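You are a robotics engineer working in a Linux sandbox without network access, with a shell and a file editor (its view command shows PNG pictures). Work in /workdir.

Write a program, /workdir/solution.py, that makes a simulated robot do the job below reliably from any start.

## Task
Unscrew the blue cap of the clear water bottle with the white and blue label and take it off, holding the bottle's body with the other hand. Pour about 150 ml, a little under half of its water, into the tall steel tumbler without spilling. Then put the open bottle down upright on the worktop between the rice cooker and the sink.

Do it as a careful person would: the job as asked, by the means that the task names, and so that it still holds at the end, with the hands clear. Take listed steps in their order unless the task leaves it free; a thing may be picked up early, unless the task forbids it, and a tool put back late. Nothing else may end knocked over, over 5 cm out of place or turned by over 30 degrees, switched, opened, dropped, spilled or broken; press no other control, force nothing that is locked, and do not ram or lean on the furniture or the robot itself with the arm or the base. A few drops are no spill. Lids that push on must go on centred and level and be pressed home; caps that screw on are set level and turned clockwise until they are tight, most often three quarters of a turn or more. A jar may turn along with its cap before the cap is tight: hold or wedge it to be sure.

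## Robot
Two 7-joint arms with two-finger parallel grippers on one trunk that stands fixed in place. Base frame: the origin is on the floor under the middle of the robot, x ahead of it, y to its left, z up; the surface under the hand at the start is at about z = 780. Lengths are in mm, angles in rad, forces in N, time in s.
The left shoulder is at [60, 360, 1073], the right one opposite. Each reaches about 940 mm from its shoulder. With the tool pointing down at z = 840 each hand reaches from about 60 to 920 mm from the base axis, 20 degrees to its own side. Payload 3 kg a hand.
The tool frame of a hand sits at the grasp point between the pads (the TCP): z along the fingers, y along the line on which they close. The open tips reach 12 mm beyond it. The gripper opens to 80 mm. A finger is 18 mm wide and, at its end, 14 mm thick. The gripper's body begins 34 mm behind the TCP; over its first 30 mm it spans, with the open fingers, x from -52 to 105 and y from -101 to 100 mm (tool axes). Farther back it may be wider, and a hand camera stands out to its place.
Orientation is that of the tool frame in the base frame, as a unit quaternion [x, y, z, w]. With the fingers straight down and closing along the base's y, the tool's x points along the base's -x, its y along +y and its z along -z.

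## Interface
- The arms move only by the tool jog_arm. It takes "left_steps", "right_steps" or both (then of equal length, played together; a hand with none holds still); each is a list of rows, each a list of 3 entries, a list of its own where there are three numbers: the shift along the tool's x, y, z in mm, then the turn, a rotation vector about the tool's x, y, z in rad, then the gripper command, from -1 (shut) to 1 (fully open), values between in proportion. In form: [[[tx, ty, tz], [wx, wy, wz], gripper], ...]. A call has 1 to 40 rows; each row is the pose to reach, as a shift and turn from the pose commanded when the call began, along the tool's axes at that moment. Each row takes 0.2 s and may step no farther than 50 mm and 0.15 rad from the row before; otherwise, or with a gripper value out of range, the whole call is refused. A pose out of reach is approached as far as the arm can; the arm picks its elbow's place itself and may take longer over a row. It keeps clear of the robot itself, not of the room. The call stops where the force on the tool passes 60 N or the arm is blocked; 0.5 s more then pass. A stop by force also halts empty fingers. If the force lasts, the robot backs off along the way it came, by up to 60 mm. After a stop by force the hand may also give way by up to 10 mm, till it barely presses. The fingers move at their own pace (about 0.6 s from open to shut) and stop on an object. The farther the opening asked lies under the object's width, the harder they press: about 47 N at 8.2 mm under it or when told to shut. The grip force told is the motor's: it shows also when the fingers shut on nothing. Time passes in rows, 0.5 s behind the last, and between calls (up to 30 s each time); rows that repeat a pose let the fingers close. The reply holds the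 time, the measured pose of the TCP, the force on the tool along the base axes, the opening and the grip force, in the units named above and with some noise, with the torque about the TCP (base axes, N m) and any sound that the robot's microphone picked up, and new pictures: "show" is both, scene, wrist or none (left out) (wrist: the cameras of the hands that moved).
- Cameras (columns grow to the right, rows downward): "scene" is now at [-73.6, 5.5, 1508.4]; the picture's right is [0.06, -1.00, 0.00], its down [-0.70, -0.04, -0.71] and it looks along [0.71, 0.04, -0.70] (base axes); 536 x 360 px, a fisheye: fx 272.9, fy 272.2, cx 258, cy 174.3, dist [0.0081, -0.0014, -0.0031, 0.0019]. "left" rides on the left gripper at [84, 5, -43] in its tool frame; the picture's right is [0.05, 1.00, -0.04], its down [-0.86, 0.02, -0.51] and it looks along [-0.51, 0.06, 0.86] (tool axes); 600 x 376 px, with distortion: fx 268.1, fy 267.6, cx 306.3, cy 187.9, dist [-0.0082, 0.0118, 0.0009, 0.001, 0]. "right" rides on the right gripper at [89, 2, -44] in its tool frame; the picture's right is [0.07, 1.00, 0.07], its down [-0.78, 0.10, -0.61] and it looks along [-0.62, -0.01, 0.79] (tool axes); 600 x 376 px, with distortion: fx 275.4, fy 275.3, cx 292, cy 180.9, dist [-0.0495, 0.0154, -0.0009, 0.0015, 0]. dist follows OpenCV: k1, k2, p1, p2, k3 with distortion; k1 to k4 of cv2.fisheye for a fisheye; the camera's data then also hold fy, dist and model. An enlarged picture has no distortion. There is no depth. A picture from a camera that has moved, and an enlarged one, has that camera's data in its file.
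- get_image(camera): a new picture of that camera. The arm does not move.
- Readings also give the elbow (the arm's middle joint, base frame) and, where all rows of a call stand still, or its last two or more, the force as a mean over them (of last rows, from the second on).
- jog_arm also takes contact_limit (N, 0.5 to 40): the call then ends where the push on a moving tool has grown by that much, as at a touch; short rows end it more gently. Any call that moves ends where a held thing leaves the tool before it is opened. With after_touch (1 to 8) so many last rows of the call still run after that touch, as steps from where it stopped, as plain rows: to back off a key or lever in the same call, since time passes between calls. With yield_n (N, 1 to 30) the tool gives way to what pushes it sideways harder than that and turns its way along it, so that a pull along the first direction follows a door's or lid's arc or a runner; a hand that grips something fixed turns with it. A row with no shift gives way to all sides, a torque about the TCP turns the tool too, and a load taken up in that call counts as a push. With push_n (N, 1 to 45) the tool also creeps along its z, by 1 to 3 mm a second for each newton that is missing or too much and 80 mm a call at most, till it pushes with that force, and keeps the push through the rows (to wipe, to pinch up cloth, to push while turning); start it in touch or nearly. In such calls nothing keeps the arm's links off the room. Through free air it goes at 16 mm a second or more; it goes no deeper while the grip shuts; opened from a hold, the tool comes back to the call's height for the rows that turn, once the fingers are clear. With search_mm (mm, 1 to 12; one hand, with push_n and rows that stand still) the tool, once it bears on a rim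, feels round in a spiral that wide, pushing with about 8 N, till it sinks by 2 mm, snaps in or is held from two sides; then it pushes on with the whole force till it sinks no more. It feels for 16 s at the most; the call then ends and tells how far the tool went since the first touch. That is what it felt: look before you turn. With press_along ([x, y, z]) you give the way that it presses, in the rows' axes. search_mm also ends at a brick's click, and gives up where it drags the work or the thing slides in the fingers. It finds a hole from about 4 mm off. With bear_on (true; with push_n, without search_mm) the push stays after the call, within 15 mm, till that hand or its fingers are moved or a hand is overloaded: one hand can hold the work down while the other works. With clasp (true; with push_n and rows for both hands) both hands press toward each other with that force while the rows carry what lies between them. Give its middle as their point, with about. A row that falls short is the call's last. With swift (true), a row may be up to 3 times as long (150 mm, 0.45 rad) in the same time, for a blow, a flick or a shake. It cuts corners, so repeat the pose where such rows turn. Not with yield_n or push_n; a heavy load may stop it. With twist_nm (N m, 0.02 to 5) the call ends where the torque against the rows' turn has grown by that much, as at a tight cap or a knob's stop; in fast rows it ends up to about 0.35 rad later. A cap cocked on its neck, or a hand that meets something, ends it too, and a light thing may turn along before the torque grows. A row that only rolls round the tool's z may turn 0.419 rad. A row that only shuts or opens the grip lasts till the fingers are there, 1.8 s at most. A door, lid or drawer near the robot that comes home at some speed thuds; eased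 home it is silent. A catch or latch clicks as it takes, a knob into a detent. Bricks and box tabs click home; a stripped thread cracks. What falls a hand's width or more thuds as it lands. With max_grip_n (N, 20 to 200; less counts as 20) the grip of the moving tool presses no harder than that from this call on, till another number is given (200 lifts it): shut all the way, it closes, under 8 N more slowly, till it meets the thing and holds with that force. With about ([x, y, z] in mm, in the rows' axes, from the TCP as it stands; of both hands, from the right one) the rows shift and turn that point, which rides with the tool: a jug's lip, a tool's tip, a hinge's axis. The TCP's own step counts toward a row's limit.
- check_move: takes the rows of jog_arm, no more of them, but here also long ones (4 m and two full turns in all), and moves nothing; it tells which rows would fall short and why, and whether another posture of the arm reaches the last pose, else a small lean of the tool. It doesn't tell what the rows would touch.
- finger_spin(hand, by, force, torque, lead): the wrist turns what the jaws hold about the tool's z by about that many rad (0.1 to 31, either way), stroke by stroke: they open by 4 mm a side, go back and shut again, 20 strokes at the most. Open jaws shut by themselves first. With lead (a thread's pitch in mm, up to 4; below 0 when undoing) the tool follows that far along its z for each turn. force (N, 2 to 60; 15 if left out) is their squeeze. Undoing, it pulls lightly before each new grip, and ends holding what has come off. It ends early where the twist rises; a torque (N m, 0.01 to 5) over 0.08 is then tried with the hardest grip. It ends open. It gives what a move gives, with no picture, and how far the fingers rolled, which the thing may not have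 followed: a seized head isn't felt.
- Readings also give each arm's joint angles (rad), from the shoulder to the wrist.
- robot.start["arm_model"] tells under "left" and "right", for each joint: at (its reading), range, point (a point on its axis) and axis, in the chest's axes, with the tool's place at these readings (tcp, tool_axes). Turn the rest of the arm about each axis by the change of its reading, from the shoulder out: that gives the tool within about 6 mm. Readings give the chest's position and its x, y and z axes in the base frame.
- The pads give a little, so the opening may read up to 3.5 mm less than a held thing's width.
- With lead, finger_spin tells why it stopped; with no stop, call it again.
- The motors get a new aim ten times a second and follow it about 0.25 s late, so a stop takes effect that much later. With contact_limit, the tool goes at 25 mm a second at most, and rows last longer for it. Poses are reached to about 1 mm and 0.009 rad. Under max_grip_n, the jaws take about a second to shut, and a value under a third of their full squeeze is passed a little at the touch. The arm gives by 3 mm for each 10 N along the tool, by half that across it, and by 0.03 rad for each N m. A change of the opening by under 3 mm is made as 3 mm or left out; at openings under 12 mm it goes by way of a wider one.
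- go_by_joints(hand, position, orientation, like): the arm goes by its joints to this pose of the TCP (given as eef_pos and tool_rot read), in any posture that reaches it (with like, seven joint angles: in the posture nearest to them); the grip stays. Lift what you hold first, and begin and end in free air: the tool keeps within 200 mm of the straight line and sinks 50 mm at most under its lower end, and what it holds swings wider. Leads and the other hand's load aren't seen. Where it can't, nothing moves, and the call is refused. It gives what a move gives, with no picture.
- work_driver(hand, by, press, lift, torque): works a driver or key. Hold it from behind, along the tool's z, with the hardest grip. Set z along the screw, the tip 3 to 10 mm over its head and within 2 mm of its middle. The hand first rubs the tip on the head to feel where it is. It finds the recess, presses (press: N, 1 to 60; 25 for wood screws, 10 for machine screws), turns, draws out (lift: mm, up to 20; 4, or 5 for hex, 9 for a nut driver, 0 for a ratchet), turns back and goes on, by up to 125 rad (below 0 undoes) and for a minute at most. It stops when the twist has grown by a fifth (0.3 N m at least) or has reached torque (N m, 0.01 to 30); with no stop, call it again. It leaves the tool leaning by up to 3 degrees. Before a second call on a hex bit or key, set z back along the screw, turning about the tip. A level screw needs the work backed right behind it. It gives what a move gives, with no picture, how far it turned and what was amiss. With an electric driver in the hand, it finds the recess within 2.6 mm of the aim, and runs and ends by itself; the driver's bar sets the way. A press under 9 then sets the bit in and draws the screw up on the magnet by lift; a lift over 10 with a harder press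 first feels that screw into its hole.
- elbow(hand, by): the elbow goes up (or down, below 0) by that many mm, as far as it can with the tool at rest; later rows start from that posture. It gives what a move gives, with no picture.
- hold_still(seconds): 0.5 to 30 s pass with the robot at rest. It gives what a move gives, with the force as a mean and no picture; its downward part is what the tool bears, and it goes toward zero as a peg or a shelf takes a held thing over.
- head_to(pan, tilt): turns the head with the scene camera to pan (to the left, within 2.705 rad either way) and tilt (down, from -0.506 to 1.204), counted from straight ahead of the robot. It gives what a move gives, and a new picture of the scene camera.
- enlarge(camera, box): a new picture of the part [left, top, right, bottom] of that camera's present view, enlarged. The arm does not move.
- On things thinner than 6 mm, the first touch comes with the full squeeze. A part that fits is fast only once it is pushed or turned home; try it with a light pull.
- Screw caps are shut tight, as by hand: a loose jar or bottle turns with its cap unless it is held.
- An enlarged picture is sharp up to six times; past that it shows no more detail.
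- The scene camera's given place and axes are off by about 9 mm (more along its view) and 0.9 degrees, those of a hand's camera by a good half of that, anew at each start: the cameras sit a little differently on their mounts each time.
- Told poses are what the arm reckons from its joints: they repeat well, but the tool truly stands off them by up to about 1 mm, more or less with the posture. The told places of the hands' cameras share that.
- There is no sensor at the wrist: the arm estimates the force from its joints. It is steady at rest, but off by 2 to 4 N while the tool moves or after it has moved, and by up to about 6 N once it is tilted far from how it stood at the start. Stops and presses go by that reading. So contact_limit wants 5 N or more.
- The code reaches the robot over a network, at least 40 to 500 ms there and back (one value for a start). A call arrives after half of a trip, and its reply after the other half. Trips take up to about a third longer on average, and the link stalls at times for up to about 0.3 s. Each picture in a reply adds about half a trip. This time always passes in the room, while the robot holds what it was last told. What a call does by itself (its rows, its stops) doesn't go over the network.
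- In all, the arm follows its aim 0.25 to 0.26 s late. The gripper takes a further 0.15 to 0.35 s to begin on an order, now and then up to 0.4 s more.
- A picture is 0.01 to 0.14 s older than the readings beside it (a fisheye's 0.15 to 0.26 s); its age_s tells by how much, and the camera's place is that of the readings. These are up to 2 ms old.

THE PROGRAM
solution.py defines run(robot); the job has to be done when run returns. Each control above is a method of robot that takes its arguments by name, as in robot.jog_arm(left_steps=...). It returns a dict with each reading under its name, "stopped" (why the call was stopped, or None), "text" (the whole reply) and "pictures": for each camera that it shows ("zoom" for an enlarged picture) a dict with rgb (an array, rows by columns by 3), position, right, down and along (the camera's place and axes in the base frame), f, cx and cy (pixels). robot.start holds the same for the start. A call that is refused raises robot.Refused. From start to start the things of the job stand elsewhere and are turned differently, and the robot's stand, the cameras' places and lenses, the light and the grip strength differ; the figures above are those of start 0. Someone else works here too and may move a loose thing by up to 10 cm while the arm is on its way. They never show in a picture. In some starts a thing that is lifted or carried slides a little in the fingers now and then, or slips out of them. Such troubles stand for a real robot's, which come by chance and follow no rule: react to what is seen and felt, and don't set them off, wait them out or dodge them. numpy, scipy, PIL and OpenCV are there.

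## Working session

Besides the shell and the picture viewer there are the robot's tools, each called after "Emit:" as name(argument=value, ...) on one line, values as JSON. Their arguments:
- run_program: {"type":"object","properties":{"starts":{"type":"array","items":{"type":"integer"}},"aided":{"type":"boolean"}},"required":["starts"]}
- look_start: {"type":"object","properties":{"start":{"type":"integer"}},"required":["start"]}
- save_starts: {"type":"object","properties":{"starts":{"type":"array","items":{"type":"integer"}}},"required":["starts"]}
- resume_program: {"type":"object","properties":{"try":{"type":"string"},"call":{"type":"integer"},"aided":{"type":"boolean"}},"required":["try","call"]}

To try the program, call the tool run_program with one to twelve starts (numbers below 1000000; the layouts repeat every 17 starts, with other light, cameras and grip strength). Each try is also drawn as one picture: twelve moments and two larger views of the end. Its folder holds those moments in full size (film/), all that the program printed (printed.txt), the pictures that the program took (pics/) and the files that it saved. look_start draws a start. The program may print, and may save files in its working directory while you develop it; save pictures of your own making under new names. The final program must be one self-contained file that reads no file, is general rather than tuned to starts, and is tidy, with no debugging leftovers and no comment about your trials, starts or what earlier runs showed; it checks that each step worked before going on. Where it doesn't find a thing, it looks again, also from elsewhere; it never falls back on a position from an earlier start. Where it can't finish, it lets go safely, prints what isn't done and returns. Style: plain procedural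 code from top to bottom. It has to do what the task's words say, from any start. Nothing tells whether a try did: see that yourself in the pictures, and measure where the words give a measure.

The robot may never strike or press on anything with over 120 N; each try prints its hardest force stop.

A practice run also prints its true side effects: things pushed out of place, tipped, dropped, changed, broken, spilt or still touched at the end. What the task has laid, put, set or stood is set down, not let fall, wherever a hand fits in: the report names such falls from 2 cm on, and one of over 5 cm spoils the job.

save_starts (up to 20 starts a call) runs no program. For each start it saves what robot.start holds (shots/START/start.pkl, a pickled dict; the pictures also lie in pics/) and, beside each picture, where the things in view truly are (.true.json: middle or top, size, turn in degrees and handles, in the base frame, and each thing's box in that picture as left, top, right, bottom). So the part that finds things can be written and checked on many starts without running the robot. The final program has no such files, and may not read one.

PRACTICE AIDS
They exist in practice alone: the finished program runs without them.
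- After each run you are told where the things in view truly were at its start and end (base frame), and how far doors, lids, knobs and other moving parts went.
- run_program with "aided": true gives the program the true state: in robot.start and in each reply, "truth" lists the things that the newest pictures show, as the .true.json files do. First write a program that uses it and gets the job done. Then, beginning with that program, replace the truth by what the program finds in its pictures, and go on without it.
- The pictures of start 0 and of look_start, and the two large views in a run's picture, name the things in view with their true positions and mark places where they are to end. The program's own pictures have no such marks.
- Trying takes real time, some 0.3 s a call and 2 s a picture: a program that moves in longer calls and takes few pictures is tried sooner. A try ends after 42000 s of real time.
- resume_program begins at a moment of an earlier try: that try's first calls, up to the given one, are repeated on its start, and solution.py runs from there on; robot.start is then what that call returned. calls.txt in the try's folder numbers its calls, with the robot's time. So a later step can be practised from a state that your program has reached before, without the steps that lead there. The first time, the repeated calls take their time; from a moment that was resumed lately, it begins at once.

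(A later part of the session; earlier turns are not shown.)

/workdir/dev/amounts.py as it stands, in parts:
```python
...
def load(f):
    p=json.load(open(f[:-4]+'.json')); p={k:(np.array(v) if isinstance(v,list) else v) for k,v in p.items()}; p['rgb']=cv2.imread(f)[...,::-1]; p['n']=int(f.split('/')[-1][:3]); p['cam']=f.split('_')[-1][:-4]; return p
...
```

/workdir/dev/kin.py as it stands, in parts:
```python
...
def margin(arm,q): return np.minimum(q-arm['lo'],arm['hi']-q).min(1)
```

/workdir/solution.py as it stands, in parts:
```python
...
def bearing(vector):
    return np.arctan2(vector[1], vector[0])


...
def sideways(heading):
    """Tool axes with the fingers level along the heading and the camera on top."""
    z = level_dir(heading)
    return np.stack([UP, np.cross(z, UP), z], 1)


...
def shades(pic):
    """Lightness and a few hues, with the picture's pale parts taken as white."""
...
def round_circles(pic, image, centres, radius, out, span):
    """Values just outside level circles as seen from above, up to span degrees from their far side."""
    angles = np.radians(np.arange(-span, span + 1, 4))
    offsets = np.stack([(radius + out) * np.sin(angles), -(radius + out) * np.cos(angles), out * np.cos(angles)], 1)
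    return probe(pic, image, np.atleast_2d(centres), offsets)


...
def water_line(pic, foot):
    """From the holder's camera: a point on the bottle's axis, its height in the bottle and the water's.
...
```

View /workdir/pics/m.png

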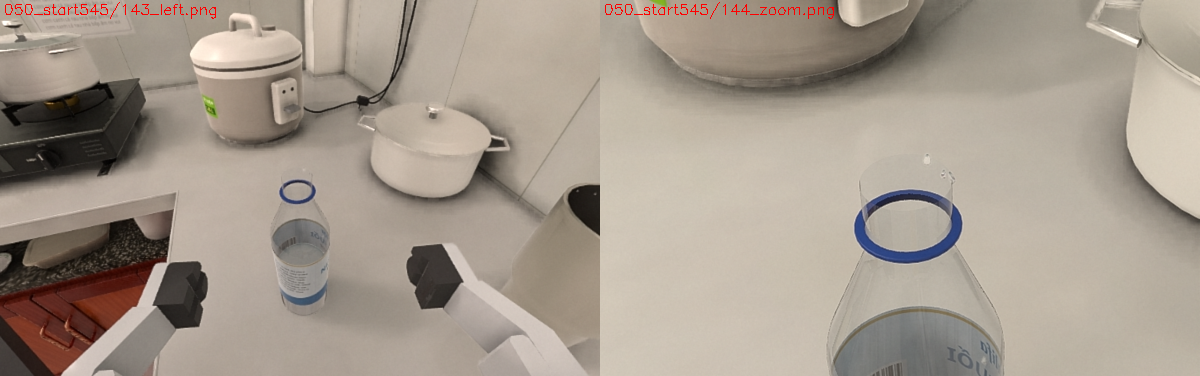

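```bash
cd /workdir && sed -n 1075,1213p solution.py; sed -n 862,885p solution.py; cat > dev/margin.py <<'E'
import sys,glob,json,cv2,pickle,numpy as np,importlib.util
sys.path.insert(0,'/workdir/dev')
from amounts import load
sp=importlib.util.spec_from_file_location('S','/workdir/solution.py'); S=importlib.util.module_from_spec(sp); sp.loader.exec_module(S)
def one(d):
    st=int(d.split('start')[-1]); holder='right' if st%17 in (0,2) else 'left'
    out=[]
    for f in sorted(glob.glob(d+f'/pics/[0-9][0-9][0-9]_{holder}.png'))[-7:]:
        p=load(f)
        if not(-0.7<p['along'][2]<-0.4 and p['n']>45): continue
        R=S.sideways(S.bearing(p['along'])+(0.06 if holder=='left' else 0)); tcp=p['position']-R@[86,3,-43]
        w=S.water_line(p,tcp+R@[-80,0,2.5])
        if w is None or w[2] is None: continue
        sh=S.shades(p); depths=np.arange(3,85,0.25); c=w[0]-depths[:,None]*S.UP
        st_=np.nan_to_num(S.round_circles(p,sh['light'],c,S.WATER_R,-0.5,88)-S.round_circles(p,sh['light'],c,S.WATER_R,0.5,88))
        s=np.median(st_,axis=1); i=s.argmax(); far=np.abs(depths-depths[i])>3; j=np.where(far,s,-9).argmax()
        out.append((f,120-depths[i],s[i],120-depths[j],s[j],tcp[2],w[0]))
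    return out
if __name__=='__main__':
    from multiprocessing import Pool
    ds=[d for r in sys.argv[1:] for d in sorted(glob.glob(f'/workdir/runs/{r}*'))]
    with Pool(4) as pl: R=sum(pl.map(one,ds),[])
    pickle.dump(R,open('/workdir/dev/margin.pkl','wb'))
    print(len(R),'pictures')
    for r in sorted(R,key=lambda r:-r[4]/r[2])[:30]: print(r[0][14:],'best %.1f %.3f  second %.1f %.3f  ratio %.2f hand z %.0f'%(r[1],r[2],r[3],r[4],r[4]/r[2],r[5]))
    print(np.percentile([r[4]/r[2] for r in R],[10,50,75,90,95,99]))
E
python3 dev/margin.py 04 050
```

```text
    short, back, height = (np.interp(np.degrees(tilt), LIP_PATH[:, 0], LIP_PATH[:, k]) for k in (1, 2, 3))
    lean = tipped(toward, tilt)
    lip = top_of(job, "tumbler") - short * level_dir(toward) - back * level_dir(heading) + height * UP
    return carrying(job, lip - lean @ (MOUTH * UP + NECK_R * level_dir(toward)), heading, lean)


def tip_out(job, poses):
    """Tips out what is missing, less if the bottle sits oddly, and learns from the new level how much steeper to go.

    The new level counts only if the orange line shows above the water.
    """
    before = content(job.level)
    caution = 0 if job.extra_tilt else 6 * max(abs(job.foot[2] - GRIP_AHEAD) - 1, 0)
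    tilts = pouring_tilts(before, POUR_ML - poured(job) - caution)
    try:
        reach(job, job.holder, poses(np.linspace(np.radians(50), tilts[0] - 0.04, 6)[1:]))
        reach(job, job.holder, poses(tilts + job.extra_tilt))
        act(job, "hold_still", seconds=1.5)
    finally:
        reach(job, job.holder, poses(np.radians([50, 25, 10, 3, 0])), swing=0.1)
    job.level = min(job.level, ORANGE_LINE)
    if not gauge(job):
        raise Failed("the water in the bottle cannot be seen")
    extras = np.linspace(-0.06, 0.06, 60)
    job.extra_tilt += min(extras, key=lambda extra: abs(before - outflow(before, tilts - extra) - content(job.level)))


def pour(job):
    """Pours till the level in the bottle shows that enough is in the tumbler, or the grip has become poor."""
    hand = job.holder
    watch(job, top_of(job, "tumbler"))
    look(job, job.helper, "tumbler")
    lift(job)
    for _ in range(6):
        rim = top_of(job, "tumbler")
        ahead = bearing(rim - job.arms[hand].points[0])
        foot, first_heading = held_at(job)
        raised = carrying(job, at_height(foot, rim[2] + 20), first_heading)

        def poses(outward, inward, tilts):
            heading = ahead + OUTWARD[hand] * outward
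            return [tilted(job, heading, heading - OUTWARD[hand] * inward, tilt) for tilt in tilts]

        options = grid(np.arange(0, 1.3, 0.15), [0.25, 0.5, 0.75, 1, 1.25])
        way = choose(job, hand, "pour", options, lambda *way: [raised] + poses(*way, np.radians(LIP_PATH[:, 0])),
                     np.abs(options - [0.7, 1.25]) @ [0.1, 0.5])
        reach(job, hand, [raised] + poses(*way, [0]), step=30, swing=0.1)
        if not (gauge(job) and well_held(job)) or enough(job):
            return
        if apart(see(job, "tumbler", OUTWARD), rim) > 10:
            continue
        reach(job, hand, poses(*way, np.radians([25, 50])), swing=0.1)
        way_back = poses(*way, np.radians([25, 0]))
        look(job, job.helper, "tumbler")
        if apart(top_of(job, "tumbler"), rim) > 10:
            reach(job, hand, way_back, swing=0.1)
            continue
        tip_out(job, lambda tilts: poses(*way, tilts))
        if enough(job):
            return


def stand_bottle(job):
    """Stands the bottle on the worktop between the sink and the rice cooker."""
    if job.held[job.holder]:
        look(job, job.helper, "tumbler")
        set_down(job, *carry_home(job))
        job.standing = let_go(job)


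def work(job):
    """Does what is left of the job, in its order."""
    if job.between is None:
        survey(job)
        size_up(job)
    if not job.held[job.holder] and not (job.standing and enough(job)):
        take_bottle(job)
    if job.mark == "cap":
        unscrew(job, present(job))
    try:
        lay_cap(job, before_sink=False)
    except NoWay:
        with suppress(NoWay):
            rest(job, *carry_home(job))
            lay_cap(job)
    if not enough(job):
        pour(job)
    stand_bottle(job)
    lay_cap(job)


def back_off(job):
    """Opens the empty hands that are at the bottle and draws them back."""
    for hand in OUTWARD:
        place, axes = pose(job, hand)
        if not job.held[hand] and (job.grip[hand] < 1 or apart(place, top_of(job, "cap")) < 50):
            set_grip(job, hand, 1)
            glide(job, hand, [(place - 75 * axes[:, 2], axes)], step=15)


def secure_bottle(job):
    """Looks how the bottle sits in the fingers now, and stands it down."""
    if job.held[job.holder] and pose(job, job.holder)[1][2, 0] > 0.9:
        gauge(job)
    stand_bottle(job)


def open_up(job):
    """Opens the holder if the bottle that it still holds rests on the worktop."""
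    if job.held[job.holder] and foot_height(job) < LOW_LIFT / 3:
        ease_open(job, job.holder)


def try_each(job, *steps):
    for step in steps:
        with suppress(Failed, job.robot.Refused):
            step(job)


def undone(job):
    steps = {"the cap is not off": job.mark == "ring",
             "the cap is not set down": not job.held[job.helper],
             f"about {poured(job):.0f} ml are poured, not {POUR_ML:.0f}": abs(poured(job) - POUR_ML) < 2 * POUR_SLACK,
             "the bottle does not stand between the rice cooker and the sink": job.standing}
    return [step for step, done in steps.items() if not done]


def run(robot):
    job = begin(robot)
    for _ in range(8):
        try:
            work(job)
        except (Failed, robot.Refused) as trouble:
            print(f"Trouble: {trouble}.")
            try_each(job, back_off, trace_cap if job.cap_loose and not job.held[job.helper] else secure_bottle)
        if job.standing and enough(job) and not job.held[job.helper]:
            break
    try_each(job, secure_bottle, open_up, lay_cap)
    print("Not done: " + "; ".join(undone(job)) + "." if undone(job) else f"Done: poured about {poured(job):.0f} ml.")
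    expect_bottle(job, foot + CAP_TOP * lean @ UP, 4)
    return good


def centre_fingers(job):
    """Moves the open holder sideways if the bottle is near one of its pads. Gives by how much."""
    place, axes = pose(job, job.holder)
    seen = water_line(picture(job, job.holder), at_height(place + axes @ job.squint, worktop_height(job)))
    aside = 0 if seen is None else (seen[0] - place) @ axes[:, 1] - job.squint[1]
    if abs(aside) < 4:
        return 0
    reach(job, job.holder, [(place + aside * axes[:, 1], axes)], step=3)
    return aside


def release_bottle(job):
    """Opens the fingers clear of the bottle. If it keeps following a pad, rubs it off against the worktop."""
    hand = job.holder
    ease_open(job, hand)
    for press in range(7, 13):
        aside = centre_fingers(job) and centre_fingers(job)
        if not aside:
            return
        place, axes = pose(job, hand)
200 pictures
048_start519/pics/127_left.png best 77.5 0.037  second 82.5 0.037  ratio 1.00 hand z 865
049_start530/pics/167_left.png best 80.8 0.035  second 76.2 0.035  ratio 1.00 hand z 850
050_start537/pics/123_left.png best 76.8 0.040  second 94.2 0.040  ratio 1.00 hand z 860
044_start421/pics/165_left.png best 82.0 0.057  second 95.0 0.056  ratio 0.99 hand z 856
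049_start523/pics/124_left.png best 94.5 0.037  second 80.0 0.035  ratio 0.96 hand z 861
050_start535/pics/158_left.png best 79.8 0.049  second 85.2 0.047  ratio 0.96 hand z 851
048_start515/pics/142_left.png best 78.5 0.041  second 73.5 0.039  ratio 0.96 hand z 861
050_start541/pics/118_left.png best 69.2 0.041  second 73.0 0.039  ratio 0.95 hand z 1073
048_start518/pics/137_left.png best 81.0 0.039  second 76.5 0.037  ratio 0.94 hand z 857
040_start413/pics/111_left.png best 78.2 0.053  second 72.2 0.050  ratio 0.93 hand z 1087
044_start503219/pics/121_right.png best 65.0 0.052  second 70.0 0.048  ratio 0.92 hand z 1080
048_start520/pics/146_left.png best 80.8 0.037  second 76.5 0.034  ratio 0.91 hand z 857
044_start900001/pics/122_left.png best 75.8 0.063  second 80.5 0.056  ratio 0.89 hand z 869
049_start531/pics/125_left.png best 77.2 0.049  second 72.8 0.044  ratio 0.89 hand z 863
044_start420/pics/122_left.png best 84.5 0.039  second 80.8 0.034  ratio 0.88 hand z 872
044_start422/pics/184_left.png best 82.2 0.052  second 77.0 0.045  ratio 0.86 hand z 861
040_start413/pics/117_left.png best 77.5 0.056  second 72.5 0.046  ratio 0.82 hand z 1087
049_start529/pics/125_right.png best 74.5 0.041  second 79.2 0.033  ratio 0.81 hand z 871
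050_start542/pics/179_left.png best 73.2 0.037  second 78.0 0.030  ratio 0.81 hand z 857
040_start411/pics/121_left.png best 81.8 0.040  second 76.5 0.032  ratio 0.80 hand z 855
046_start413/pics/149_left.png best 75.8 0.054  second 70.2 0.044  ratio 0.80 hand z 889
050_start542/pics/175_left.png best 77.5 0.052  second 72.8 0.041  ratio 0.80 hand z 857
040_start418/pics/122_left.png best 78.5 0.057  second 74.0 0.045  ratio 0.78 hand z 857
049_start526/pics/127_left.png best 75.8 0.057  second 71.0 0.044  ratio 0.78 hand z 870
049_start522/pics/123_left.png best 71.2 0.034  second 77.5 0.026  ratio 0.76 hand z 871
050_start542/pics/173_left.png best 77.5 0.056  second 72.8 0.042  ratio 0.76 hand z 857
044_start503219/pics/115_right.png best 68.8 0.055  second 64.8 0.042  ratio 0.76 hand z 1079
044_start423/pics/184_left.png best 78.5 0.070  second 73.5 0.052  ratio 0.75 hand z 1062
049_start525/pics/123_left.png best 74.0 0.041  second 79.2 0.031  ratio 0.74 hand z 871
040_start413/pics/123_left.png best 72.0 0.040  second 111.2 0.029  ratio 0.73 hand z 883
[0.3 0.5 0.6 0.8 0.9 1. ]
```

```bash
cd /workdir && cmp solution.py keep/sol_final_049.py && echo "identical to the tested file" && python3 -m py_compile solution.py && echo compiles; grep -nE "^(import|from) " solution.py; echo "-- file access / aids / leftovers:"; grep -nE "\bopen\(|imread|imwrite|pickle|np\.(load|save)|truth|TODO|debug|DEBUG" solution.py; echo "-- prints:"; grep -n "print(" solution.py; echo "-- printed in the last 24:"; for d in runs/049_* runs/050_*; do echo "$(basename $d): $(tr '\n' '|' < $d/printed.txt)"; done
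```

```text
identical to the tested file
compiles
6:from contextlib import suppress
7:from types import SimpleNamespace
9:import cv2
10:import numpy as np
11:from scipy.ndimage import gaussian_filter1d, map_coordinates
12:from scipy.optimize import brentq, least_squares, minimize
13:from scipy.spatial.transform import Rotation
-- file access / aids / leftovers:
-- prints:
1208:            print(f"Trouble: {trouble}.")
1213:    print("Not done: " + "; ".join(undone(job)) + "." if undone(job) else f"Done: poured about {poured(job):.0f} ml.")
-- printed in the last 24:
049_start522: Done: poured about 162 ml.|
049_start523: Done: poured about 149 ml.|
049_start524: Done: poured about 150 ml.|
049_start525: Done: poured about 149 ml.|
049_start526: Done: poured about 161 ml.|
049_start527: Done: poured about 158 ml.|
049_start528: Done: poured about 155 ml.|
049_start529: Trouble: the cap slipped out of the fingers.|Done: poured about 152 ml.|
049_start530: Trouble: the bottle slid in the fingers.|Done: poured about 147 ml.|
049_start531: Done: poured about 151 ml.|
049_start532: Done: poured about 150 ml.|
049_start533: Done: poured about 146 ml.|
050_start534: Done: poured about 145 ml.|
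050_start535: Trouble: the bottle slid in the fingers.|Done: poured about 150 ml.|
050_start536: Done: poured about 150 ml.|
050_start537: Done: poured about 160 ml.|
050_start538: Done: poured about 145 ml.|
050_start539: Trouble: the bottle slid in the fingers.|Done: poured about 138 ml.|
050_start540: Done: poured about 141 ml.|
050_start541: Done: poured about 162 ml.|
050_start542: Trouble: the bottle slid in the fingers.|Done: poured about 152 ml.|
050_start543: Done: poured about 152 ml.|
050_start544: Done: poured about 158 ml.|
050_start545: Done: poured about 149 ml.|
```

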